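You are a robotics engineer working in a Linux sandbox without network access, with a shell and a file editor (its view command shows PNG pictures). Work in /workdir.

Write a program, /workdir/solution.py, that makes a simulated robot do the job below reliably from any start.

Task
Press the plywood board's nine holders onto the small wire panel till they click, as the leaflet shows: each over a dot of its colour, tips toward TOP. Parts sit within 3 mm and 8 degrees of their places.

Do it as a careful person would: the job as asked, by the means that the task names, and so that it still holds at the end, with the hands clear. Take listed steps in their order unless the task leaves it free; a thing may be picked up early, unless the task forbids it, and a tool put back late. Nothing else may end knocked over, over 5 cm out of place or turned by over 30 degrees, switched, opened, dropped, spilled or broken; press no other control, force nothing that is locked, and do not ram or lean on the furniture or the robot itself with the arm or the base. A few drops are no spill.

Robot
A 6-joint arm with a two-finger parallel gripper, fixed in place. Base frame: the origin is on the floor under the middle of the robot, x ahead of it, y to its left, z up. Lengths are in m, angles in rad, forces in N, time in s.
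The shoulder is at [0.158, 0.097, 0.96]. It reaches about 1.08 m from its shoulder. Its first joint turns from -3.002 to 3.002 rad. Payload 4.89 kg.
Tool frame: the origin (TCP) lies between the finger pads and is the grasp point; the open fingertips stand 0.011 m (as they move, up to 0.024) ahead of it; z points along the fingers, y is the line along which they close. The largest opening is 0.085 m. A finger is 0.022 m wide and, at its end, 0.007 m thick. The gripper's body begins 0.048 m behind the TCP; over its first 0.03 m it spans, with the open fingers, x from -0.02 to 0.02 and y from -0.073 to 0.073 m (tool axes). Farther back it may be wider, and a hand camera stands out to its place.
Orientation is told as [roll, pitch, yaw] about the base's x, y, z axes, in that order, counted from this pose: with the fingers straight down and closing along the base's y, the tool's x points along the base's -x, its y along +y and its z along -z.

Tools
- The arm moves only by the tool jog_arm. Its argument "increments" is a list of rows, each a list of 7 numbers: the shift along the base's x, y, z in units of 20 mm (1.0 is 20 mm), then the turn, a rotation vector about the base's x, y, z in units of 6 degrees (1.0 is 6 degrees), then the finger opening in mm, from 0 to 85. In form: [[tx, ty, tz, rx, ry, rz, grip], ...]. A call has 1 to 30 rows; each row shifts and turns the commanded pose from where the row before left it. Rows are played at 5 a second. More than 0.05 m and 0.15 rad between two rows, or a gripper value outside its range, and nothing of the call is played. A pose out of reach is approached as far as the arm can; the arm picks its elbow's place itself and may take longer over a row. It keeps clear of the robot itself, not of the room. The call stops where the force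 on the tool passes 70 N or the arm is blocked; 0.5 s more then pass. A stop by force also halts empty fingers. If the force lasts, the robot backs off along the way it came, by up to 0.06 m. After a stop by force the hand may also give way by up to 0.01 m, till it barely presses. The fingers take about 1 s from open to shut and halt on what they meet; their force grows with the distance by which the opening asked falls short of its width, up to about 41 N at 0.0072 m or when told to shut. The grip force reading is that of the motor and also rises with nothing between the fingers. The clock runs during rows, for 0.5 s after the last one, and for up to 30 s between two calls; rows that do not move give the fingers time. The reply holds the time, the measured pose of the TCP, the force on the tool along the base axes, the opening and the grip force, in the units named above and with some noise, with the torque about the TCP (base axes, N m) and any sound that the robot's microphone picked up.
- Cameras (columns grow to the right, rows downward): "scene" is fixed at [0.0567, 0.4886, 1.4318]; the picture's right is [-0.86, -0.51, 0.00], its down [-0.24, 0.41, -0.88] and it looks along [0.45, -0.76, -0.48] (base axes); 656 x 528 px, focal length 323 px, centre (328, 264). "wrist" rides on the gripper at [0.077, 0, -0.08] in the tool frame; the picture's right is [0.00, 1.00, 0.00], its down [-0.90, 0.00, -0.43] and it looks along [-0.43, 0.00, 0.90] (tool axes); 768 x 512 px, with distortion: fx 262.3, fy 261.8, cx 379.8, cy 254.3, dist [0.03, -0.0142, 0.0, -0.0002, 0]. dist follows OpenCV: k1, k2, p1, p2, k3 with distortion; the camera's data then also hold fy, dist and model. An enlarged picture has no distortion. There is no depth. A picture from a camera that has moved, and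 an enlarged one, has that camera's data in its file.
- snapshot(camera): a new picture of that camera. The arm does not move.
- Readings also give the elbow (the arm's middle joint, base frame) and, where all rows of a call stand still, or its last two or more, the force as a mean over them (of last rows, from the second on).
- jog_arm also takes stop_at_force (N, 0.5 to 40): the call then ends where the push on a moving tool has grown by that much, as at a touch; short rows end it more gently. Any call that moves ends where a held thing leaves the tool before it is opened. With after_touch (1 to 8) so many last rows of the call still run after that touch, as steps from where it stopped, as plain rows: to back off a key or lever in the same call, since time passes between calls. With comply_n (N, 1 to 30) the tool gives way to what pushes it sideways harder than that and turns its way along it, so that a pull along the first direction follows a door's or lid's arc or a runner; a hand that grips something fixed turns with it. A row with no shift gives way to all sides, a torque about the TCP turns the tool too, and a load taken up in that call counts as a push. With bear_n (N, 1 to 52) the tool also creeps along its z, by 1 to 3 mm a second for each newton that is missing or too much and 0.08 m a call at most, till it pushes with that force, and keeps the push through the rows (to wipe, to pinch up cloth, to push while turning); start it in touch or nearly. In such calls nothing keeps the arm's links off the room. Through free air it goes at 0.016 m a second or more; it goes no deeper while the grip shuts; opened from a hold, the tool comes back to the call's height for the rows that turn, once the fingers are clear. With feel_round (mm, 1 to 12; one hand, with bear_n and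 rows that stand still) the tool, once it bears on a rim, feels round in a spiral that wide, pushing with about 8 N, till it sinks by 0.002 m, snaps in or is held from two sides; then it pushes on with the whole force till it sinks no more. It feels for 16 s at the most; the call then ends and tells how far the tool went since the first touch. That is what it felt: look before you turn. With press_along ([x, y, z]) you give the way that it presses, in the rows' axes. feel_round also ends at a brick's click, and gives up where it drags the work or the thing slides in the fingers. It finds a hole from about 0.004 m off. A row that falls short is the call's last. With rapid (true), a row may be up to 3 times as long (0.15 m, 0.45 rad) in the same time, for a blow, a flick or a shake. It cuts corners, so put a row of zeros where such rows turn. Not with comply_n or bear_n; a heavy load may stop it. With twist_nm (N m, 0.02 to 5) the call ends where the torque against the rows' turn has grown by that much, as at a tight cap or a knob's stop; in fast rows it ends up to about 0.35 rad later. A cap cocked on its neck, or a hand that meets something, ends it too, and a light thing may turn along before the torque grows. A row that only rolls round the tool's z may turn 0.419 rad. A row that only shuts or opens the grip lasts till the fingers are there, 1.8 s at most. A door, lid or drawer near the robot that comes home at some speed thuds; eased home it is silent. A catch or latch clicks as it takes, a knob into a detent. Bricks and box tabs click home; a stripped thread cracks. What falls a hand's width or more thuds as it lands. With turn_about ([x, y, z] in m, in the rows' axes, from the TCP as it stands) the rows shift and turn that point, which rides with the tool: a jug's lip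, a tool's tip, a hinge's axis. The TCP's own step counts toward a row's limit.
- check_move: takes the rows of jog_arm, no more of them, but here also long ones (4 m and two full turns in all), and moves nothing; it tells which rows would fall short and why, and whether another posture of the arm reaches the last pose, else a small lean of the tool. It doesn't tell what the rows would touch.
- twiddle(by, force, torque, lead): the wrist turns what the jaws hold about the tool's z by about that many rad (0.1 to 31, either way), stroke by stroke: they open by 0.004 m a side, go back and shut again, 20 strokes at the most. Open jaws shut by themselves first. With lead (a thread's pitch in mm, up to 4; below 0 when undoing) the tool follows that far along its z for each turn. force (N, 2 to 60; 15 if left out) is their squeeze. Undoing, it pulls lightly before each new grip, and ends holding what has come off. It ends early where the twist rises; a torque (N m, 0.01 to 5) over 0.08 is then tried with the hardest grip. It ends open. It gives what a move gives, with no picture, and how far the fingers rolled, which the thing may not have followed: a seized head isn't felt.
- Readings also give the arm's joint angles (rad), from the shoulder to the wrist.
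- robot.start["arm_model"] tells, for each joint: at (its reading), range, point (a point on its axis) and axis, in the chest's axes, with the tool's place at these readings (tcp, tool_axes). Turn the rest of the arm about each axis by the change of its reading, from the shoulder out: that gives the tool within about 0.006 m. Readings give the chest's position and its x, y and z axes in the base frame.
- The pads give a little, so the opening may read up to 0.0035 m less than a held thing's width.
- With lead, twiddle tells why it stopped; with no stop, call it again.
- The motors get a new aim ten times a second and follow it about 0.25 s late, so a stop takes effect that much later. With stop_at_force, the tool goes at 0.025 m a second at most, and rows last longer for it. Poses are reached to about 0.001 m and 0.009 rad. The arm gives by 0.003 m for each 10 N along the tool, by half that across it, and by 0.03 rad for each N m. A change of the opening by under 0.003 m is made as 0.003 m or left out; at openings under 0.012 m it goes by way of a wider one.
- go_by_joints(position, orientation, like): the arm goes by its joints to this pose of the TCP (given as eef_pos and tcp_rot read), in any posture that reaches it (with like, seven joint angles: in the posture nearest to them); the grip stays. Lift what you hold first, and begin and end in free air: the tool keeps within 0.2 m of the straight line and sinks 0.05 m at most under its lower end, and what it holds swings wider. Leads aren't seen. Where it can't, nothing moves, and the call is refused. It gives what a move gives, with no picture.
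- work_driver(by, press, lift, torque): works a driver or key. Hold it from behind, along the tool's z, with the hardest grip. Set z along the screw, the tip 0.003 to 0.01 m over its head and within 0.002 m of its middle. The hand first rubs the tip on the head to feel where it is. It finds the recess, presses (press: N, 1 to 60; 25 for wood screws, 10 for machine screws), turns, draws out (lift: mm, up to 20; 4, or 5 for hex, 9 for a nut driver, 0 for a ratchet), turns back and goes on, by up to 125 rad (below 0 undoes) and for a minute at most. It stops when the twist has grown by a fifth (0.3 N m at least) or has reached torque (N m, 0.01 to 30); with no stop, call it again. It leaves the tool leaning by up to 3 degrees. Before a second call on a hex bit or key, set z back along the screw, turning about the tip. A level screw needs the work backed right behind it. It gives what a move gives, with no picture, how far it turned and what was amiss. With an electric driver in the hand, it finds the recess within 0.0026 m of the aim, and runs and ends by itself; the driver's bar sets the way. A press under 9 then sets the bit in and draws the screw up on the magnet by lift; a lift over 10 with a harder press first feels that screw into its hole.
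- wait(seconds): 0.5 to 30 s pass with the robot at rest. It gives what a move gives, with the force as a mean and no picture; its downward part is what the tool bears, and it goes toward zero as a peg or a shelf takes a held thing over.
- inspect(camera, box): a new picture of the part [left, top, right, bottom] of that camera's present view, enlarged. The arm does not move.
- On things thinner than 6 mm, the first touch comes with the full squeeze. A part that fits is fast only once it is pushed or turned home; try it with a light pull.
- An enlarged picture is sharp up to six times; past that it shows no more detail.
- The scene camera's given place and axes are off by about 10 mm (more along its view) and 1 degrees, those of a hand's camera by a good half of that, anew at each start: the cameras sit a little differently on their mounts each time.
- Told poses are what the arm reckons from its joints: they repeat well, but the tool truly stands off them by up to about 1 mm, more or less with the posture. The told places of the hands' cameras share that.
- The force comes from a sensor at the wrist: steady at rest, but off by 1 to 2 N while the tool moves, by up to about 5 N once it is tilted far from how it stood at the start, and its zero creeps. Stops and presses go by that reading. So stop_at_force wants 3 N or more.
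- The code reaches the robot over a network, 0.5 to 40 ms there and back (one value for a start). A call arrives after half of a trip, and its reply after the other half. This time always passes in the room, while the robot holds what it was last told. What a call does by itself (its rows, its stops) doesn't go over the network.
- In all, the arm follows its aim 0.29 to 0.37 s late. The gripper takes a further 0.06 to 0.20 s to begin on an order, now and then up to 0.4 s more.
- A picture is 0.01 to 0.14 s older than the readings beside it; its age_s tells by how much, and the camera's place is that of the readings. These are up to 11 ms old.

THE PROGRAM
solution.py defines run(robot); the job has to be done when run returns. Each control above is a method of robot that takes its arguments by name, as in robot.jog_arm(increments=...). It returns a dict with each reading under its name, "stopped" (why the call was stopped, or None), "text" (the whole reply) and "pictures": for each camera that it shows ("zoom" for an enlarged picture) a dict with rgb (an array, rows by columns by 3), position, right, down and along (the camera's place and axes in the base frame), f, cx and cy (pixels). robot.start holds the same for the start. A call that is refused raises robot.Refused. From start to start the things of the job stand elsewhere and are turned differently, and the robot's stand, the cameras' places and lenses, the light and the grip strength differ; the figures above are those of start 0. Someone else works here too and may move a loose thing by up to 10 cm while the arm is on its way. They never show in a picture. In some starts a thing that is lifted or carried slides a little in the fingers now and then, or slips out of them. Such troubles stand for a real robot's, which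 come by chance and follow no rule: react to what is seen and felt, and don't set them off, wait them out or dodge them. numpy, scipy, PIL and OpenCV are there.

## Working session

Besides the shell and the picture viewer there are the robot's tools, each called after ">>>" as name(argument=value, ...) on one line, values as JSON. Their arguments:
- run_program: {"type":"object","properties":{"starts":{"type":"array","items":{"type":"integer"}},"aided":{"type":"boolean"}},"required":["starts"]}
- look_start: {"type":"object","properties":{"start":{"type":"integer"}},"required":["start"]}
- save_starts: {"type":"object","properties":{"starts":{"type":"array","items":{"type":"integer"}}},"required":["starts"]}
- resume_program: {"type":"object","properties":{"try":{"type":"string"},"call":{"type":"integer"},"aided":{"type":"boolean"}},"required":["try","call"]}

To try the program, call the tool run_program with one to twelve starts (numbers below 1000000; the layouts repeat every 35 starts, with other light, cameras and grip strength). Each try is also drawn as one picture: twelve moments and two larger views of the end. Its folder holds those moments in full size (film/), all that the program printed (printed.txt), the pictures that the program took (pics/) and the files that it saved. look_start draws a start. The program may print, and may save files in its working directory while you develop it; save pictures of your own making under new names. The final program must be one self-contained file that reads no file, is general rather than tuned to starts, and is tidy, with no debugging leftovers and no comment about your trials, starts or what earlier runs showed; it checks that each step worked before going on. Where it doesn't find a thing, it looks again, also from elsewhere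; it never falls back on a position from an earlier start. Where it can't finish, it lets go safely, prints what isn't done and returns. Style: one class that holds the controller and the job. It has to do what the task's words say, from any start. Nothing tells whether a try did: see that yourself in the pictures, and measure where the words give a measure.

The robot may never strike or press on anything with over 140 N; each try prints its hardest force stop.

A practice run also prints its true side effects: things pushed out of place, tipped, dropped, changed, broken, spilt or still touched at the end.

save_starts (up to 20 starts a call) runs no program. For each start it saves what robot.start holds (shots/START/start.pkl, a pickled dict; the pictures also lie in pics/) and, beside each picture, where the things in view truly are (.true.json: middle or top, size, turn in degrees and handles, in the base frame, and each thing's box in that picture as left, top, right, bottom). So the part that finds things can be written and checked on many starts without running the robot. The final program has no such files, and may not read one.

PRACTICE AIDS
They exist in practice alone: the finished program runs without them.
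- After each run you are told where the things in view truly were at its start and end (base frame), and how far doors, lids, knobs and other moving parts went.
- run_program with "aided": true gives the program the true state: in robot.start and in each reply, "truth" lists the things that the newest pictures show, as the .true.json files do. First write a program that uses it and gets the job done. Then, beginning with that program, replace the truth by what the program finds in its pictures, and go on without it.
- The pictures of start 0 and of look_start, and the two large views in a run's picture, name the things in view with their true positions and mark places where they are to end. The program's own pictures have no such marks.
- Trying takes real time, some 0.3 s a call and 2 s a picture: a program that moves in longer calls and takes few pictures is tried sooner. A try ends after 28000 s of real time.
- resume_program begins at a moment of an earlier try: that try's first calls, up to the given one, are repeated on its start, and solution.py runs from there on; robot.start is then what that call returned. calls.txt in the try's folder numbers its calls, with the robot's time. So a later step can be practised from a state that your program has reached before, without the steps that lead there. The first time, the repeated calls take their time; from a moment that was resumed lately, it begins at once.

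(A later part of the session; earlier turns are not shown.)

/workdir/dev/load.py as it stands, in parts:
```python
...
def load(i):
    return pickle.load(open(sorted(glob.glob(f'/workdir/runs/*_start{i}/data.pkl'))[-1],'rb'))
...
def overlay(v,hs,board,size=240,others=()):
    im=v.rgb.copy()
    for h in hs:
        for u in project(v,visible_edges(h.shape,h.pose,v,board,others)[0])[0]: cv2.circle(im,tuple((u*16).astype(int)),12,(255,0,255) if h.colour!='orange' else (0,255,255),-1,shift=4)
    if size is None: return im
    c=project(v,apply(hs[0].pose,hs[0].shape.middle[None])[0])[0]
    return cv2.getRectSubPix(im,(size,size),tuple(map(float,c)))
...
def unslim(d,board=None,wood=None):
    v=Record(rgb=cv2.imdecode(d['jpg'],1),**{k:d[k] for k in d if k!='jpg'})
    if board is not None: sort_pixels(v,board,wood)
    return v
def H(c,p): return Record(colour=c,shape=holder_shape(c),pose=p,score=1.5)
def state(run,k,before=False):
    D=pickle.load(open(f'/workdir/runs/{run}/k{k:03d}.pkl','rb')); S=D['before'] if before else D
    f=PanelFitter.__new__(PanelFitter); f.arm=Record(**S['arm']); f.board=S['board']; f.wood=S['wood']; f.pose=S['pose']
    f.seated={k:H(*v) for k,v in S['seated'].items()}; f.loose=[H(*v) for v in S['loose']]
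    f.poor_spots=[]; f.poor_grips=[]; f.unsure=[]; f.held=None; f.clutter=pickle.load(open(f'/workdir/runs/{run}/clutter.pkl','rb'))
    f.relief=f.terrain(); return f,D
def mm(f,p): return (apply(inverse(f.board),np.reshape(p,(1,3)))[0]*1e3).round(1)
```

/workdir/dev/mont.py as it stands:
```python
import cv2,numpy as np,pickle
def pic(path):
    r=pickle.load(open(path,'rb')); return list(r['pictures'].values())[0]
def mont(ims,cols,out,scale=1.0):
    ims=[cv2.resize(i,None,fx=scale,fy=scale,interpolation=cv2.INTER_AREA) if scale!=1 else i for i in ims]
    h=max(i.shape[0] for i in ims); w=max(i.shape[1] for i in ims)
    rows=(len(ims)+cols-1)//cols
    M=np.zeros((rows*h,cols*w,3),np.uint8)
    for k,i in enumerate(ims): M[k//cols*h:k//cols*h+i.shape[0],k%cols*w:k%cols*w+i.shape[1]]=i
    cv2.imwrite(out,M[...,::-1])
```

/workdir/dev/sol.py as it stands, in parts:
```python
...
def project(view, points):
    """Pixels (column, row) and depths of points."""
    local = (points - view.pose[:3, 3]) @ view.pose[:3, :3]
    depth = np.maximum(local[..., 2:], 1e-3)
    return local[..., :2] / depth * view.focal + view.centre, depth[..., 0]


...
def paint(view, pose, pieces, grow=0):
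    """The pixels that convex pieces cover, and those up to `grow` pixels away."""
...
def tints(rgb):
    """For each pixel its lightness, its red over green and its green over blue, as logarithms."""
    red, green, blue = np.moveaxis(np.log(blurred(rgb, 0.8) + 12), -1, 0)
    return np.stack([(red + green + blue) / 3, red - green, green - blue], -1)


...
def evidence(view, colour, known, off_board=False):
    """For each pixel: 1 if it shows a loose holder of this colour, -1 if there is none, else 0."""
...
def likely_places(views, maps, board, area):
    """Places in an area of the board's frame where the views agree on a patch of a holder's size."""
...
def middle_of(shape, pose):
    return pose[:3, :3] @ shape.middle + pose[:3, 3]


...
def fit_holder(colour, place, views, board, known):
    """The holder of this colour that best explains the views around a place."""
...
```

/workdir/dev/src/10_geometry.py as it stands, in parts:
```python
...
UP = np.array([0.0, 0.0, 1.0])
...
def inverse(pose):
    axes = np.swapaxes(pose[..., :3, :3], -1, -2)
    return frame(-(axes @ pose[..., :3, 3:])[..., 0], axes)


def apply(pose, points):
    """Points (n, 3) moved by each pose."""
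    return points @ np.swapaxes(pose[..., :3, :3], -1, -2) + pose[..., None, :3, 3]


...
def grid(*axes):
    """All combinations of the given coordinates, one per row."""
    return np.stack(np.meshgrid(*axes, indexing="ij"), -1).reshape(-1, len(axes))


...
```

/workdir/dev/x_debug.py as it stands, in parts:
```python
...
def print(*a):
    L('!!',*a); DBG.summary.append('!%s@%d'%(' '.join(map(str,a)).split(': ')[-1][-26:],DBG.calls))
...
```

>>> run_program(starts=[0,1,2,3,4,5], aided=true)

```text
start 0: the program ran to its end; ended at 1396 s after 699 calls; force stops 0; side effects: none; picture: runs/011_start0/film.png
truly, at the start (base frame, m): caliper sleeve middle [0.725, 0.212, 0.878], turned -104.0 degrees; pliers fork middle [0.638, -0.12, 0.872], turned 10.0 degrees; long clip hook middle [0.82, 0.208, 0.877], turned -120.0 degrees; long clip hook middle [0.688, -0.316, 0.873], turned -25.0 degrees; pen loop middle [0.76, -0.215, 0.878], turned 79.0 degrees; pen loop middle [0.867, 0.192, 0.869], turned 169.0 degrees; short clip hook middle [0.867, 0.157, 0.869], turned 91.0 degrees; short clip hook middle [0.867, -0.214, 0.869], turned 85.0 degrees; short clip hook middle [0.715, -0.282, 0.878], turned 116.0 degrees; small wire panel middle [0.751, -0.02, 0.879], turned -90.0 degrees
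truly, at the end (base frame, m): caliper sleeve middle [0.787, 0.089, 0.884], turned 90.0 degrees; pliers fork middle [0.787, 0.016, 0.894], turned -90.0 degrees; long clip hook middle [0.787, -0.13, 0.9], turned -91.0 degrees; long clip hook middle [0.787, -0.057, 0.9], turned -90.0 degrees; pen loop middle [0.751, 0.053, 0.889], turned -90.0 degrees; pen loop middle [0.751, -0.093, 0.889], turned -90.0 degrees; short clip hook middle [0.714, -0.02, 0.888], turned -90.0 degrees; short clip hook middle [0.714, -0.13, 0.888], turned -90.0 degrees; short clip hook middle [0.714, 0.089, 0.888], turned -90.0 degrees; small wire panel middle [0.751, -0.02, 0.879], turned -90.0 degrees; tool panel project board middle [0.755, -0.02, 0.876], turned -90.0 degrees; printed hook middle [0.931, -0.016, 0.864], turned -140.0 degrees; thick printed peg middle [0.905, 0.055, 0.875], turned -90.0 degrees; bench scale middle [1.015, -0.2, 0.869], turned -90.0 degrees; printed test cube middle [1.01, -0.035, 0.87], turned -75.0 degrees; printed peg middle [0.92, 0.105, 0.875], turned -90.0 degrees
truly, parts that move: bench scale tare button slides from 0 (shut) to 2 (open) mm: -0 at the start, -0 to -0 on the way, -0 at the end
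seated 9 real 1546 calls 699 blau blaS oral orau oraS greu greS grel greu greS blul bluu bluS bluD blul bluu bluS ! is no longer where it was@462 bluS whiu whiS whil whiu whiS whil whiu whiS

start 1: the program ran to its end; ended at 911 s after 408 calls; force stops 0; side effects: none; picture: runs/011_start1/film.png
truly, at the start (base frame, m): caliper sleeve middle [0.859, 0.224, 0.878], turned 127.0 degrees; pliers fork middle [0.878, -0.2, 0.877], turned -22.0 degrees; long clip hook middle [0.85, 0.165, 0.877], turned -170.0 degrees; long clip hook middle [0.686, -0.294, 0.868], turned -72.0 degrees; pen loop middle [0.686, -0.214, 0.869], turned 165.0 degrees; pen loop middle [0.821, 0.292, 0.869], turned -100.0 degrees; short clip hook middle [0.914, 0.283, 0.873], turned 51.0 degrees; short clip hook middle [0.786, -0.199, 0.878], turned 85.0 degrees; short clip hook middle [0.787, -0.295, 0.878], turned 116.0 degrees
truly, at the end (base frame, m): caliper sleeve middle [0.837, 0.089, 0.884], turned -90.0 degrees; pliers fork middle [0.846, -0.183, 0.889], turned 79.0 degrees; long clip hook middle [0.85, 0.165, 0.877], turned -170.0 degrees; long clip hook middle [0.686, -0.294, 0.868], turned -72.0 degrees; pen loop middle [0.686, -0.214, 0.869], turned 165.0 degrees; pen loop middle [0.821, 0.292, 0.869], turned -100.0 degrees; short clip hook middle [0.914, 0.283, 0.873], turned 51.0 degrees; short clip hook middle [0.786, -0.199, 0.878], turned 85.0 degrees; short clip hook middle [0.787, -0.295, 0.878], turned 116.0 degrees; bench scale tare button middle [0.979, -0.255, 0.879], slid to -0.0 (shut 0.0, open 0.002); filament scrap middle [0.983, -0.328, 0.861], turned -60.0 degrees; small wire panel middle [0.801, -0.021, 0.879], turned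 -90.0 degrees; bench scale middle [1.065, -0.2, 0.869], turned -90.0 degrees; tool panel project board middle [0.805, -0.02, 0.876], turned -90.0 degrees; tool panel leaflet middle [0.854, -0.571, 0.993], turned -110.0 degrees; printer file button middle [1.052, -0.494, 0.889], slid to -0.0 (shut 0.0, open 0.002)
truly, parts that move: bench scale tare button slides from 0 (shut) to 2 (open) mm: -0 at the start, -0 to -0 on the way, -0 at the end; print bed slides from -32 (shut) to 32 (open) mm: -0 at the start, -0 to -0 on the way, -0 at the end; printer file button slides from 0 (shut) to 2 (open) mm: -0 at the start, -0 to -0 on the way, -0 at the end
seated 1 real 1030 calls 408 blal blau blaS orau !slipped out of the fingers@132 ! pliers fork is to be seen@167 ! pliers fork is to be seen@197 ! pliers fork is to be seen@227 ! pliers fork is to be seen@257 ! pliers fork is to be seen@287 ! pliers fork is to be seen@317 ! pliers fork is to be seen@347 ! pliers fork is to be seen@377 ! pliers fork is to be seen@407

start 2: the program ran to its end; ended at 1423 s after 719 calls; force stops 0; side effects: none; picture: runs/011_start2/film.png
truly, at the start (base frame, m): caliper sleeve middle [0.653, 0.248, 0.878], turned 145.0 degrees; pliers fork middle [0.592, -0.062, 0.873], turned 35.0 degrees; long clip hook middle [0.773, 0.184, 0.877], turned 78.0 degrees; long clip hook middle [0.677, -0.272, 0.877], turned 56.0 degrees; pen loop middle [0.696, -0.203, 0.878], turned 136.0 degrees; pen loop middle [0.594, 0.252, 0.869], turned 177.0 degrees; short clip hook middle [0.711, 0.177, 0.878], turned 136.0 degrees; short clip hook middle [0.593, -0.211, 0.869], turned -86.0 degrees; short clip hook middle [0.816, -0.293, 0.869], turned 96.0 degrees
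truly, at the end (base frame, m): caliper sleeve middle [0.737, 0.09, 0.884], turned -90.0 degrees; pliers fork middle [0.737, 0.017, 0.894], turned -90.0 degrees; long clip hook middle [0.737, -0.129, 0.9], turned -90.0 degrees; long clip hook middle [0.737, -0.056, 0.9], turned -90.0 degrees; pen loop middle [0.701, 0.053, 0.889], turned -90.0 degrees; pen loop middle [0.701, -0.093, 0.889], turned -90.0 degrees; short clip hook middle [0.664, 0.09, 0.888], turned -90.0 degrees; short clip hook middle [0.664, -0.02, 0.888], turned -90.0 degrees; short clip hook middle [0.664, -0.129, 0.888], turned -90.0 degrees; small wire panel middle [0.701, -0.02, 0.879], turned -90.0 degrees; tool panel project board middle [0.705, -0.02, 0.876], turned -90.0 degrees; thick printed peg middle [0.855, 0.055, 0.875], turned -90.0 degrees; bench scale middle [0.965, -0.2, 0.869], turned -90.0 degrees; printed test cube middle [0.96, -0.035, 0.87], turned -75.0 degrees
truly, parts that move: bench scale tare button slides from 0 (shut) to 2 (open) mm: -0 at the start, -0 to -0 on the way, -0 at the end
seated 9 real 1620 calls 719 blau blaS oral orau oraS greu greS grel greu greS blul bluu bluS blul bluu bluS whiu whiS whil whiu whiS whiD whil !way to the short clip hook@617 whil !way to the short clip hook@631 whil !way to the short clip hook@644 whil whiu whiS

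start 3: the program ran to its end; ended at 1147 s after 576 calls; force stops 0; side effects: wp white8 is still touched; picture: runs/011_start3/film.png
truly, at the start (base frame, m): caliper sleeve middle [0.794, 0.278, 0.878], turned 114.0 degrees; pliers fork middle [0.857, -0.17, 0.891], turned -90.0 degrees; long clip hook middle [0.871, 0.215, 0.877], turned -103.0 degrees; long clip hook middle [0.782, -0.17, 0.877], turned 174.0 degrees; pen loop middle [0.801, -0.248, 0.878], turned -101.0 degrees; pen loop middle [0.689, 0.219, 0.874], turned 57.0 degrees; short clip hook middle [0.837, 0.3, 0.878], turned 85.0 degrees; short clip hook middle [0.695, 0.14, 0.869], turned -81.0 degrees; short clip hook middle [0.854, -0.251, 0.878], turned -30.0 degrees
truly, at the end (base frame, m): caliper sleeve middle [0.837, 0.139, 0.884], turned 90.0 degrees; pliers fork middle [0.837, 0.066, 0.894], turned -90.0 degrees; long clip hook middle [0.837, -0.08, 0.9], turned -90.0 degrees; long clip hook middle [0.837, -0.007, 0.9], turned -90.0 degrees; pen loop middle [0.801, -0.043, 0.889], turned -90.0 degrees; pen loop middle [0.801, 0.103, 0.889], turned -90.0 degrees; short clip hook middle [0.764, 0.139, 0.888], turned -90.0 degrees; short clip hook middle [0.695, 0.14, 0.869], turned -81.0 degrees; short clip hook middle [0.764, 0.031, 1.003], turned -90.0 degrees; small wire panel middle [0.801, 0.03, 0.879], turned -90.0 degrees; tool panel project board middle [0.805, 0.03, 0.876], turned -90.0 degrees; thick printed peg middle [0.955, 0.105, 0.875], turned -90.0 degrees; printed hook middle [0.981, 0.034, 0.864], turned -140.0 degrees; printed test cube middle [1.06, 0.015, 0.87], turned -75.0 degrees; printed hook middle [1.051, 0.121, 0.864], turned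 -65.0 degrees; index card middle [0.98, 0.285, 0.861], turned -94.0 degrees
truly, parts that move: bench scale tare button slides from 0 (shut) to 2 (open) mm: -0 at the start, -0 to -0 on the way, -0 at the end; print bed slides from -32 (shut) to 32 (open) mm: -0 at the start, -0 to -0 on the way, -0 at the end; printer power switch turns from -11 (shut) to 11 (open) degrees: -11 at the start, -11 to -11 on the way, -11 at the end
seated 7 real 1296 calls 576 blal blau blaS oraS greu greS greD grel greu greS bluu bluS bluu bluS whil whiu whiS whil whiu whiS !no free way@575 !no free way@575 !no free way@575 !no free way@575 !no free way@575 !no free way@575 !no free way@575 !no free way@575

start 4: the program ran to its end; ended at 1241 s after 651 calls; force stops 0; side effects: none; picture: runs/011_start4/film.png
truly, at the start (base frame, m): caliper sleeve middle [0.927, 0.298, 0.869], turned -123.0 degrees; pliers fork middle [0.772, -0.144, 0.878], turned -55.0 degrees; long clip hook middle [0.69, 0.319, 0.874], turned -180.0 degrees; long clip hook middle [0.743, -0.103, 0.877], turned -177.0 degrees; pen loop middle [0.823, -0.139, 0.878], turned 38.0 degrees; pen loop middle [0.7, 0.444, 0.869], turned 160.0 degrees; short clip hook middle [0.814, 0.318, 0.878], turned -35.0 degrees; short clip hook middle [0.785, -0.049, 0.878], turned 71.0 degrees; short clip hook middle [0.805, -0.102, 0.885], turned 0.0 degrees; small wire panel middle [0.801, 0.13, 0.879], turned -90.0 degrees; tool panel project board middle [0.805, 0.13, 0.876], turned -90.0 degrees
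truly, at the end (base frame, m): caliper sleeve middle [0.837, 0.239, 0.884], turned -90.0 degrees; pliers fork middle [0.837, 0.166, 0.894], turned -90.0 degrees; long clip hook middle [0.837, 0.093, 0.9], turned -90.0 degrees; long clip hook middle [0.837, 0.02, 0.9], turned -90.0 degrees; pen loop middle [0.801, 0.203, 0.889], turned 90.0 degrees; pen loop middle [0.801, 0.057, 0.889], turned -90.0 degrees; short clip hook middle [0.764, 0.02, 0.888], turned -90.0 degrees; short clip hook middle [0.764, 0.13, 0.888], turned -90.0 degrees; short clip hook middle [0.764, 0.239, 0.888], turned -90.0 degrees; small wire panel middle [0.801, 0.13, 0.879], turned -90.0 degrees; tool panel project board middle [0.805, 0.13, 0.876], turned -90.0 degrees; printed hook middle [0.981, 0.134, 0.864], turned -140.0 degrees; thick printed peg middle [0.955, 0.205, 0.875], turned -90.0 degrees; bench scale middle [1.065, -0.05, 0.869], turned -90.0 degrees; printed test cube middle [1.06, 0.115, 0.87], turned -75.0 degrees; printed peg middle [0.97, 0.255, 0.875], turned -90.0 degrees
truly, parts that move: bench scale tare button slides from 0 (shut) to 2 (open) mm: -0 at the start, -0 to -0 on the way, -0 at the end; printer file button slides from 0 (shut) to 2 (open) mm: -0 at the start, -0 to -0 on the way, -0 at the end; print bed slides from -32 (shut) to 32 (open) mm: -0 at the start, -0 to -0 on the way, -0 at the end
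seated 9 real 1375 calls 651 blal blau blaS orau oraS greu greS greu greS !no free way@267 greS blul bluu bluS blul bluu bluS whiS whil whiu whiS whil whiu whiS

start 5: the program ran to its end; ended at 1348 s after 692 calls; force stops 0; side effects: none; picture: runs/011_start5/film.png
truly, at the start (base frame, m): caliper sleeve middle [0.574, -0.589, 0.869], turned 121.0 degrees; pliers fork middle [0.253, -0.754, 0.877], turned 133.0 degrees; long clip hook middle [0.509, -0.477, 0.877], turned -29.0 degrees; long clip hook middle [0.176, -0.658, 0.868], turned -130.0 degrees; pen loop middle [0.237, -0.875, 0.879], turned 50.0 degrees; pen loop middle [0.588, -0.465, 0.878], turned -166.0 degrees; short clip hook middle [0.651, -0.5, 0.869], turned 53.0 degrees; short clip hook middle [0.204, -0.77, 0.878], turned 123.0 degrees; short clip hook middle [0.153, -0.79, 0.878], turned -94.0 degrees
truly, at the end (base frame, m): caliper sleeve middle [0.479, -0.564, 0.884], turned 44.0 degrees; pliers fork middle [0.427, -0.615, 0.894], turned -135.0 degrees; long clip hook middle [0.376, -0.667, 0.9], turned -135.0 degrees; long clip hook middle [0.324, -0.719, 0.9], turned -135.0 degrees; pen loop middle [0.324, -0.667, 0.889], turned -135.0 degrees; pen loop middle [0.427, -0.564, 0.889], turned -135.0 degrees; short clip hook middle [0.273, -0.667, 0.888], turned -135.0 degrees; short clip hook middle [0.427, -0.512, 0.888], turned -135.0 degrees; short clip hook middle [0.35, -0.59, 0.888], turned -135.0 degrees; small wire panel middle [0.376, -0.615, 0.879], turned -135.0 degrees; tool panel project board middle [0.378, -0.619, 0.876], turned -135.0 degrees; bench scale tare button middle [0.335, -0.908, 0.879], slid to -0.0 (shut 0.0, open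 0.002); printed hook middle [0.506, -0.74, 0.864], turned 175.0 degrees; thick printed peg middle [0.538, -0.672, 0.875], turned -135.0 degrees; bench scale middle [0.435, -0.93, 0.869], turned -135.0 degrees; printed test cube middle [0.548, -0.81, 0.87], turned -120.0 degrees
truly, parts that move: bench scale tare button slides from 0 (shut) to 2 (open) mm: -0 at the start, -0 to -0 on the way, -0 at the end
seated 9 real 1442 calls 692 blal blau blaS oral orau oraS grel greu greS grel greu greS bluu bluS blul bluu bluS whiu whiS whil whiu whiS whil whiu whiS
```

```bash
cd /workdir
grep -v settled runs/011_start1/log.txt | sed -n '22,48p' | cut -c1-420; echo ------; tail -32 runs/011_start3/log.txt | cut -c1-220; echo -----; grep -B12 -A8 "no free way" runs/011_start4/log.txt | cut -c1-220
```

```text
   feel short 5.8 [-0.1 -0.1  5.8] F [0.4 0.2 1.6] stop
   load 55.0 F [-1.9  1.7 13.7] at [ 0.1 -0.2  4. ] True gap 18.0
   load 2.0 F [0.3 1.9 2.7] at [ 0.1 -0.4  4. ] True gap 18.0
   sight#6 free x1 sup 0.93 d [-0.5 -0.4 -0.2] [-0.2  0.9  0.2] gap 27.2
STEP 2 call 116
  look#4 call 122 [181.  78.   8.] 3 views: orange[180  78   8] el-6 az-21 s1.72
 t231 call 122 stand orange[180  78   8] el-6 az-21 s1.72 c3.32 m0.18 axx w28 o37 lean 46>50 at[200  44]
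   sight#7 free x1 sup 0.91 d [ 0.3 -0.4  0.3] [-0.  -0.3 -0.1] gap 37.2
   feel short 0.2 [ 0.  -0.2 -0.1] F [-0.8  0.5  1.1] 
   STOP call 131 stopped in row 23: the held thing left the tool; the commanded pose is now the measured one gap 0.0 [0.2 1.9 1.1]
!! step 2: the pliers fork slipped out of the fingers
STEP 2 call 132
  look#5 call 138 [200.  44.  10.] 3 views: white[180 -15   9] el0 az174 s1.56
  look#6 call 161 [162.  45.  18.] 3 views: white[179 -15   9] el0 az174 s1.57 | orange[162  46  20] el38 az169 s1.37
  SURVEY#7 call 161  8 views: blue[-312   20    0] el0 az-100 s1.69 | blue[ 195 -114    0] el0 az165 s1.68 | green[-185   49    7] el-6 az-79 s1.66 | white[276 -14   9] el0 az-154 s1.63 | white[179 -15   9] el0 az174 s1.57 | green[ 275 -114   -2] el-6 az17 s1.55 | white[-303  113    6] el18 az-38 s1.43 | orange[162  46  20] el38 az169 s1.37
  look#8 call 167 [162.  46.  20.] 3 views: white[179 -15   9] el0 az174 s1.57
!! step 2: no pliers fork is to be seen
STEP 2 call 167
  look#9 call 191 [163.  46.  20.] 3 views: white[180 -15   9] el0 az174 s1.59 | orange[163  46  20] el38 az169 s1.35
  SURVEY#10 call 191  8 views: green[-185   49    7] el-6 az-79 s1.68 | blue[ 195 -114   -1] el0 az165 s1.67 | blue[-312   20    0] el0 az-100 s1.67 | white[276 -14   9] el0 az-154 s1.61 | white[180 -15   9] el0 az174 s1.59 | green[ 275 -114   -2] el-5 az17 s1.56 | white[-303  113    5] el18 az-38 s1.43 | orange[163  46  20] el38 az169 s1.35
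  look#11 call 197 [163.  46.  20.] 3 views: white[180 -15   9] el0 az174 s1.59
!! step 2: no pliers fork is to be seen
STEP 2 call 197
  look#12 call 221 [163.  46.  20.] 3 views: white[180 -15   9] el0 az174 s1.57 | orange[163  46  20] el38 az169 s1.37
  SURVEY#13 call 221  8 views: blue[-312   20    0] el0 az-99 s1.69 | green[-185   49    7] el-6 az-79 s1.68 | blue[ 195 -114    0] el0 az165 s1.67 | white[276 -14   9] el0 az-154 s1.63 | white[180 -15   9] el0 az174 s1.57 | green[ 275 -114   -2] el-6 az17 s1.56 | white[-303  113    5] el18 az-38 s1.46 | orange[163  46  20] el38 az169 s1.37
  look#14 call 227 [163.  46.  20.] 3 views: white[180 -15   9] el0 az174 s1.57
!! step 2: no pliers fork is to be seen
------
  look#20 call 539 [270.  34.   8.] 3 views: white[270  35   8] el0 az-106 s1.70
 t1053 call 539 stand white[270  35   8] el0 az-106 s1.70 c2.59 m0.51 axy w18 o27 lean 40>49 at[270  24]
   sight#46 free x1 sup 0.95 d [0.3 1.3 0.2] [-0.2  0.7  0.2] gap 26.8
   settled [ 0.5 -0.4 -0.2] [0.  0.  0.1]
   feel short 0.4 [ 0.2 -0.   0.3] F [ 0.3 -0.8  1. ] 
   sight#47 held x1 sup 0.96 d [-0.1  0.1 -0. ] [ 0.2 -0.1  0.2] gap 18.0
   settled [0.  0.  0.5] [0.2 0.3 0.2]
   feel short 2.5 [-0.1  0.3  2.5] F [1.4 0.3 2.6] stop
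STEP 8 call 554
  look#21 call 560 [270.  24.  16.] 3 views: white[269  24  16] el89 az-1 s1.73
 t1102 call 560 SEAT white[269  24  16] el89 az-1 s1.73 c-0.80 m0.86 axx w9 o18 lean 0>0 tip16.5
   sight#48 free x1 sup 0.96 d [-0.1  0.5 -0. ] [0.4 0.6 0.4] gap 18.0
   settled [ 0.2 -0.4 -0. ] [-0.2  0.  -0.1]
   feel short 1.8 [0.3 0.7 1.7] F [0.  0.2 0.4] 
   sight#49 held x1 sup 0.72 d [-0.3  0.3 -0.2] [ 0.3  1.1 -0.3] gap 8.8
   settled [0.5 0.6 0.5] [ 0.2 -0.1  0. ]
   feel short 9.8 [-0.3  0.5  9.8] F [0.5 0.8 1. ] stop
!! step 8: no free way
STEP 8 call 575
!! step 8: no free way
STEP 8 call 575
!! step 8: no free way
STEP 8 call 575
!! step 8: no free way
STEP 8 call 575
!! step 8: no free way
STEP 8 call 575
!! step 8: no free way
STEP 8 call 575
!! step 8: no free way
STEP 8 call 575
!! step 8: no free way
-----
   sight#19 free x1 sup 0.94 d [ 0.4 -0.9  0.3] [-0.5  0.7 -0.5] gap 13.5
   settled [-0.1  0.7 -0.3] [-0.1  0.3 -0.3]
   feel short 0.3 [ 0.2 -0.  -0.2] F [ 0.1 -0.6  0.4] 
   sight#20 held x1 sup 0.98 d [-0.1 -0.3 -0.1] [-0.2  0.5 -0.5] gap 4.7
   settled [ 0.1 -0.3 -0.1] [-0.5  0.1 -0.2]
   feel short 2.9 [0.2 0.  2.9] F [-1.3 -0.2  0.8] stop
STEP 4 call 255
  look#9 call 259 [230. -56.  28.] 2 views: white[231   4  16] el89 az-12 s1.60 | white[178 -16   9] el0 az160 s1.60 | green[230 -55  28] el89 az17 s1.86
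 t497 call 259 SEAT green[230 -55  28] el89 az17 s1.86 c-0.67 m0.92 axx w9 o18 lean 0>0 tip27.0
   sight#21 free x1 sup 0.95 d [-0.4 -0.2 -0.2] [-0.   0.2 -0.2] gap 17.9
   settled [ 0.8  0.6 -0. ] [ 0.2  0.4 -0.3]
   feel short 1.6 [-1.5  0.1 -0.7] F [-0.1  0.5  0.3] 
!! step 4: no free way
STEP 4 call 267
   sight#22 held x1 sup 0.92 d [ 0.1 -0.6  0.2] [ 0.1 -0.2 -0.2] gap 8.8
   settled [-0.3  0.   0.5] [ 0.  -0.2 -0.1]
   feel short 2.5 [0.  0.  2.5] F [ 0.8 -0.8  0.3] stop
STEP 4 call 274
  look#10 call 280 [230. -56.  28.] 3 views: white[231   4  16] el89 az-12 s1.60 | white[178 -16   9] el0 az160 s1.60 | green[230 -56  28] el89 az-62 s1.79
 t535 call 280 SEAT green[230 -56  28] el89 az-62 s1.79 c-0.67 m0.92 axx w9 o18 lean 0>0 tip27.0
   sight#23 free x1 sup 0.96 d [-0.4 -1.  -0.1] [-0.   0.1  0.3] gap 17.7
```

```bash
cd /workdir && grep -v settled runs/011_start2/log.txt | sed -n '/^STEP 9/,$p' | head -48 | cut -c1-220; echo; grep -h -A4 DRAG runs/011_start[03]/log.txt | cut -c1-220
```

```text
STEP 9 call 586
    plan NONE white[273 117   0] el0 az-173 s1.49
  look#22 call 592 [273. 117.  -0.] 3 views: white[273 117   0] el0 az-174 s1.67
    plan NONE white[273 117   0] el0 az-174 s1.67
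 t1139 call 592 DRAG white[273 117   0] el0 az-174 s1.67 way [-31.  18.   0.] c7.25 lean 0
   feel short 4.1 [-1.   1.   3.8] F [ 0.5 -1.2  1.1] stop
STEP 9 call 598
  look#23 call 604 [257. 126.  -0.] 3 views: white[242 135  -1] el0 az-174 s1.67
  look#24 call 610 [242. 135.  -1.] 3 views: white[242 135  -1] el0 az-174 s1.62
 t1193 call 610 lay white[242 135  -1] el0 az-174 s1.62 c3.24 m0.98 axy w18 o27 lean 5>5 at[245  89]
   sight#53 free x1 sup 0.96 d [ 0.2 -0.2  0.1] [ 0.2 -0.8 -0.1] gap 26.7
   feel short 11.8 [ 0.4  0.4 11.8] F [-0.7  0.   3.1] stop
!! step 9: the fingers met something on their way to the short clip hook
STEP 9 call 617
  look#25 call 623 [242. 135.  -1.] 3 views: white[242 135  -1] el0 az-174 s1.70
 t1226 call 623 lay white[242 135  -1] el0 az-174 s1.70 c3.33 m0.95 axy w18 o27 lean 10>10 at[252  84]
   sight#54 free x1 sup 0.94 d [-0.4 -0.2 -0.3] [-0.  -0.6 -0.2] gap 26.7
   feel short 5.8 [-0.9  0.5  5.7] F [-1.1 -0.9  0.6] stop
!! step 9: the fingers met something on their way to the short clip hook
STEP 9 call 631
  look#26 call 637 [242. 135.  -0.] 3 views: white[242 134  -1] el0 az-174 s1.64
 t1259 call 637 lay white[242 134  -1] el0 az-174 s1.64 c3.33 m0.95 axy w18 o27 lean 9>10 at[245  79]
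   sight#55 free x1 sup 0.95 d [0.3 0.3 0.1] [ 0.3 -0.  -0.2] gap 26.7
   feel short 6.4 [ 0.1 -1.3  6.3] F [ 0.4 -1.4  0.9] stop
!! step 9: the fingers met something on their way to the short clip hook
STEP 9 call 644
  look#27 call 650 [242. 135.  -1.] 3 views: white[242 135  -1] el0 az-174 s1.70
 t1291 call 650 lay white[242 135  -1] el0 az-174 s1.70 c3.35 m0.93 axz w33 o42 lean 0>0 at[245  69]
   sight#56 free x1 sup 0.94 d [0.2 0.2 0.1] [ 0.1  0.3 -0.1] gap 42.0
   feel short 0.6 [ 0.  -0.4  0.4] F [ 0.4 -0.7  0.3] 
   sight#57 held x1 sup 0.93 d [-0.4 -0.  -0.3] [-0.   1.   0.3] gap 32.8
   feel short 2.6 [ 0.3 -0.2  2.5] F [ 0.  -0.9  0.9] stop
STEP 9 call 665
  look#28 call 671 [240.  54.   8.] 3 views: white[241  53   8] el0 az-109 s1.62
 t1335 call 671 stand white[241  53   8] el0 az-109 s1.62 c2.50 m0.56 axy w18 o27 lean 54>34 at[230  14]
   sight#58 free x1 sup 0.89 d [ 0.7 -0.6  0.4] [0.4 0.5 0.7] gap 27.3
   feel short 0.3 [-0.2  0.2  0.1] F [ 2.9  2.7 -4.9] 
   sight#59 held x1 sup 0.96 d [-0.3  0.2 -0.3] [ 0.4 -0.3  0.1] gap 18.0
   feel short 2.8 [ 0.2 -0.2  2.8] F [-0.5 -0.8  3.2] stop
STEP 9 call 687
  look#29 call 693 [230.  14.  16.] 3 views: white[230  15  16] el89 az-12 s1.76
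 t1380 call 693 SEAT white[230  15  16] el89 az-12 s1.76 c-0.80 m0.86 axx w9 o18 lean 0>0 tip16.5
   sight#60 free x1 sup 0.90 d [ 0.2 -0.5  0.2] [ 0.2  0.6 -0.2] gap 18.0
   feel short 1.1 [0.8 0.2 0.7] F [ 0.2 -1.   0.7] 
   sight#61 held x1 sup 0.87 d [-0.  -0.1  0. ] [-0.3  0.9  0.3] gap 8.7
   feel short 4.4 [0.2 0.4 4.3] F [ 0.6 -1.3  0.8] stop
   load 55.0 F [-1.5  2.5 19.5] at [-0.4  0.9  1.9] True gap 8.7
   load 2.0 F [2.5 0.6 2.2] at [-0.4  0.8  2. ] True gap 8.7

 t762 call 397 DRAG blue[-211  116    0] el0 az169 s1.71 way [-16.   9.   0.] c9.92 lean 0
   feel short 4.0 [-0.4 -0.2  3.9] F [ 0.4 -0.1  0.8] stop
STEP 6 call 403
  look#16 call 409 [-219.  121.   -0.] 3 views: blue[-226  126    0] el0 az169 s1.77 | white[-177  116    0] el0 az-179 s1.69
  look#17 call 415 [-226.  126.   -0.] 3 views: white[-177  116    0] el0 az-179 s1.69 | blue[-226  126    0] el0 az169 s1.77
--
 t439 call 232 DRAG green[-184   71    7] el-5 az-13 s1.74 way [-18. -31.   0.] c7.23 lean 0
   feel short 3.6 [0.6 0.5 3.6] F [0.2 0.2 0.6] stop
STEP 4 call 238
  look#8 call 244 [-193.   55.    7.] 3 views: white[-271   36    8] el0 az174 s1.79 | green[-192   50    6] el-5 az-6 s1.73
  look#9 call 250 [-192.   50.    6.] 3 views: white[-271   36    8] el0 az174 s1.79 | green[-192   50    6] el-5 az-6 s1.73
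```

```bash
cd /workdir/dev && export OMP_NUM_THREADS=1 PYTHONPATH=.:$PYTHONPATH; cat > /tmp/t.py <<'EOF'
from load import *
k=cv2.imread('../runs/011_start1/k008.jpg')[...,::-1]; ims=[k[:,i*768:(i+1)*768] for i in range(3)]
f,D=state('011_start2',24); print(f.arm.ranges)
for d in D['views']:
    v=unslim(d); im=v.rgb.copy()
    c=f.clutter[(abs(f.clutter[:,0]-.24)<.06)&(f.clutter[:,1]<.175)&(f.clutter[:,2]<-.002)]
    for u in project(v,apply(f.board,c*[1,1,0]-.009*UP))[0][::3]: cv2.circle(im,tuple(u.astype(int)),1,(255,0,255),-1)
    for y in (.15,.16):
      for u in project(v,apply(f.board,grid(np.arange(.18,.3,.003),[y],[-.009])))[0]: cv2.circle(im,tuple(u.astype(int)),1,(0,255,255),-1)
    ims.append(im)
mont(ims,3,'/workdir/v/m.png',0.65)
EOF
python3 /tmp/t.py; python3 - <<'EOF'
import json
for t in json.load(open('/workdir/shots/2/pics/000_wrist.true.json')) if 0 else []: print(t)
EOF
grep -h -o '"name": "bench scale"[^}]*' -r /workdir/shots/2 | head -2
```

```text
[[-2.97  2.97]
 [-1.66  1.95]
 [ 0.03  2.86]
 [-1.15  4.76]
 [-2.97  2.97]
 [-3.05  3.05]]
```

View /workdir/v/m.png

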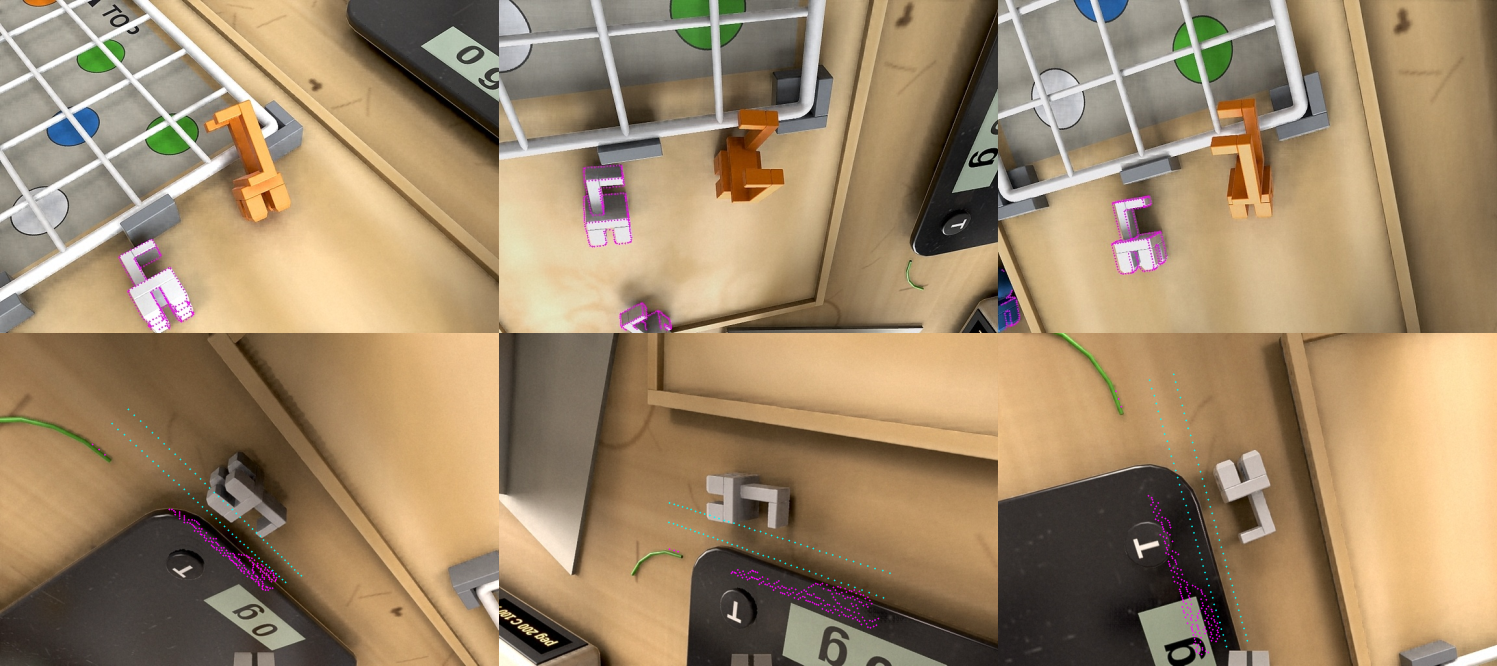

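```bash
cd /workdir/dev && export OMP_NUM_THREADS=1 PYTHONPATH=.:$PYTHONPATH; cat > /tmp/t.py <<'EOF'
from load import *
ims=[]
for k in (5,6,8):
    f,D=state('011_start1',k); views=[unslim(d,f.board,f.wood) for d in D['views']]
    c=apply(inverse(f.board),D['place'][None])[0,:2]
    maps=[evidence(v,'orange',[]) for v in views]
    P=likely_places(views,maps,f.board,c+[[-.075],[.075]]); print(k,[mm(f,p) for p in P])
    for p in P:
        h=fit_holder('orange',p,views,f.board,[]); print('  ',mm(f,middle_of(h.shape,h.pose)),h.support,h.overlap,h.score)
    if k>5:
      for v,m in zip(views,maps):
        im=overlay(v,[h],f.board,None) if len(P) else v.rgb.copy(); im[m<-.5]//=2; im[m>0,2]=255; ims.append(im)
mont(ims,3,'/workdir/v/m.png',0.65)
EOF
python3 /tmp/t.py
```

```text
5 [array([167. ,  46.5,  10.4]), array([147. ,  54. ,  13.1])]
   [160.6  45.8  18.7] 0.5604241102901555 0.13241423933321633 0.6928383496233719
   [157.8  47.2  17.2] 0.41314691927992575 -0.011265475385469941 0.4018814438944558
6 [array([169.3,  47.6,  11.8])]
   [162.4  45.9  19.8] 0.8454256552186739 0.5051075673414944 1.3505332225601683
8 [array([169.9,  45.9,  11.4]), array([152.4,  50.9,  13.2])]
   [162.7  46.2  19.7] 0.8479410257861812 0.20046287822003256 1.0484039040062139
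   [159.3  45.   17.9] 0.42811263165605623 0.17931618549486544 0.574018621876441
```

View /workdir/v/m.png

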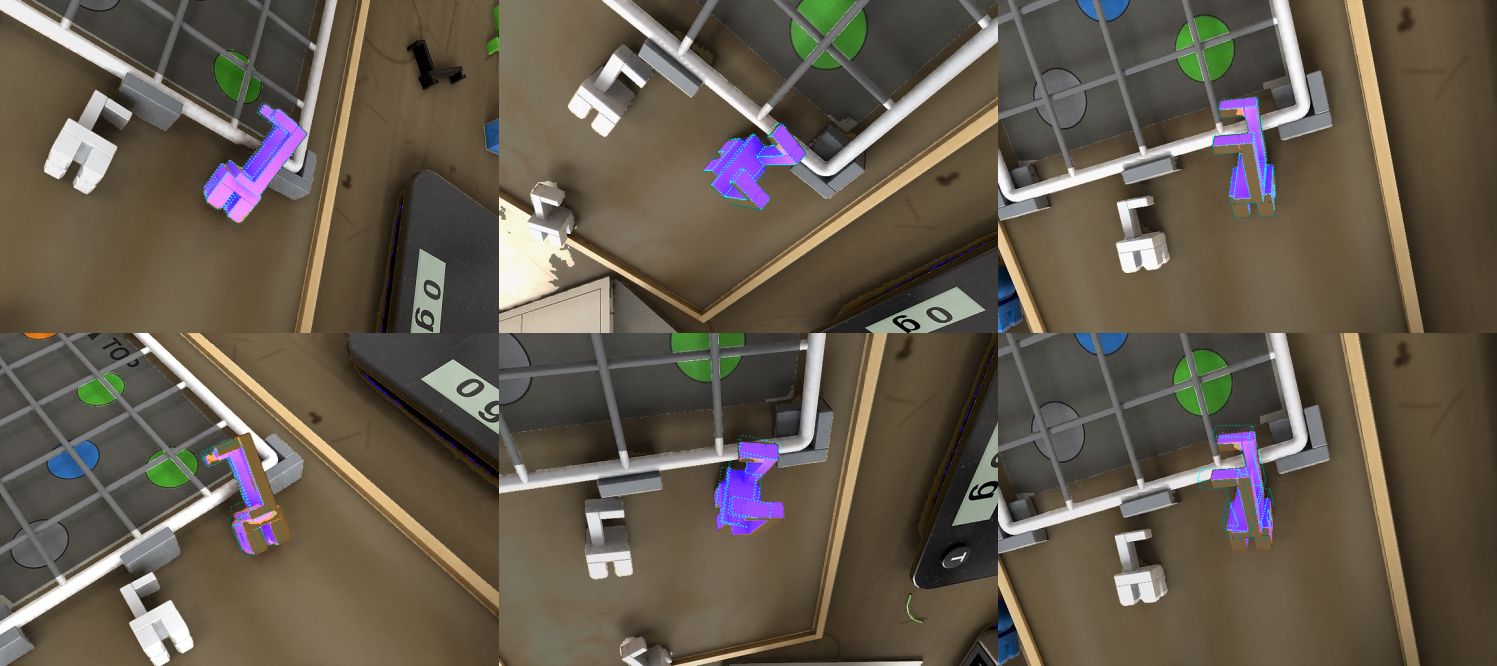

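```bash
cd /workdir/dev && export OMP_NUM_THREADS=1 PYTHONPATH=.:$PYTHONPATH; cat > t_tint.py <<'EOF'
from load import *
import re
S={}
rng=np.random.default_rng(0)
for run in sys.argv[1:]:
    for p in sorted(glob.glob(f'../runs/{run}/k*.pkl')):
        D=pickle.load(open(p,'rb'))
        if D['place'] is None: continue
        hs=[H(*v) for v in D['loose']]+[H(*v) for v in D['seated'].values()]
        near=[h for h in hs[:len(D['loose'])] if np.linalg.norm(middle_of(h.shape,h.pose)-D['place'])<.05]
        for d in D['views']:
            v=unslim(d,D['board'],D['wood']); T=tints(v.rgb)-D['wood']; T[...,0]=v.light
            anyh=np.zeros(v.hand.shape,bool)
            for h in hs: anyh|=paint(v,h.pose,h.shape.pieces,10)
            def add(k,m,n):
                x=T[m&~v.hand]
                if len(x): S.setdefault(k,[]).append(x[rng.integers(len(x),size=min(n,len(x)))])
            for h in near: add(h.colour,ndimage.binary_erosion(paint(v,h.pose,h.shape.pieces),iterations=3),1500)
            add('ply',ndimage.binary_erosion(v.plywood&~v.sheet&~v.border&~anyh,iterations=4),1500)
            add('sheet',ndimage.binary_erosion(v.sheet&~v.wires&~v.border&~anyh&~np.any(list(v.dots.values()),0),iterations=3),1500)
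S={k:np.vstack(x) for k,x in S.items()}; pickle.dump(S,open('/tmp/tints.pkl','wb'))
ims=[]
for a,b,ra,rb in ((1,2,(-1.2,1.5),(-1.5,1.5)),(1,0,(-1.2,1.5),(-2.5,1))):
  for k in ('ply','orange','white','black','sheet'):
    Hh=np.histogram2d(S[k][:,b],S[k][:,a],300,[rb,ra])[0][::-1]
    im=cv2.applyColorMap(np.uint8(np.clip(np.log1p(Hh)/np.log1p(Hh.max()),0,1)*255),cv2.COLORMAP_TURBO)[...,::-1].copy()
    for x in np.arange(-1,1.5,.5): c=int((x-ra[0])/(ra[1]-ra[0])*300); im[::3,c]=255 if x==0 else 120
    for y in np.arange(-2,1.5,.5):
        r=int(300-(y-rb[0])/(rb[1]-rb[0])*300)
        if 0<=r<300: im[r,::3]=255 if y==0 else 120
    cv2.putText(im,k+' x=red y='+('yellow' if b==2 else 'light'),(4,14),0,.45,(255,255,255),1); ims.append(im)
mont(ims,5,'/workdir/v/m.png')
for k in S: print(k,len(S[k]),np.percentile(S[k],[.5,5,50,95,99.5],axis=0).T.round(2).tolist())
EOF
python3 t_tint.py 011_start{0,1,2,3,4,5}
```

```text
white 225000 [[-1.35, -0.62, 0.25, 0.44, 0.55], [-0.22, -0.19, -0.14, -0.05, 0.02], [-0.35, -0.32, -0.28, -0.17, 0.0]]
blue 139500 [[-2.33, -1.83, -0.52, -0.2, 0.16], [-1.67, -1.26, -0.79, -0.19, 0.01], [-1.55, -1.05, -0.72, -0.51, -0.12]]
green 127500 [[-2.16, -1.65, -0.59, -0.26, -0.04], [-1.58, -1.02, -0.8, -0.46, -0.23], [0.21, 0.42, 0.79, 1.55, 1.77]]
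ply 681000 [[-0.95, -0.39, 0.05, 0.28, 0.56], [-0.08, -0.04, 0.01, 0.05, 0.13], [-0.1, -0.06, 0.01, 0.08, 0.22]]
sheet 486413 [[-0.77, -0.46, -0.12, 0.22, 0.51], [-0.19, -0.16, -0.11, 0.02, 0.05], [-0.28, -0.25, -0.2, 0.02, 0.07]]
black 72000 [[-2.67, -2.52, -1.32, -0.77, -0.52], [-0.51, -0.24, -0.13, 0.18, 0.5], [-0.6, -0.41, -0.27, 0.09, 0.49]]
orange 99000 [[-1.57, -1.28, -0.62, 0.14, 0.25], [-0.01, 0.09, 0.46, 0.62, 0.93], [0.05, 0.12, 0.98, 1.78, 2.07]]
```

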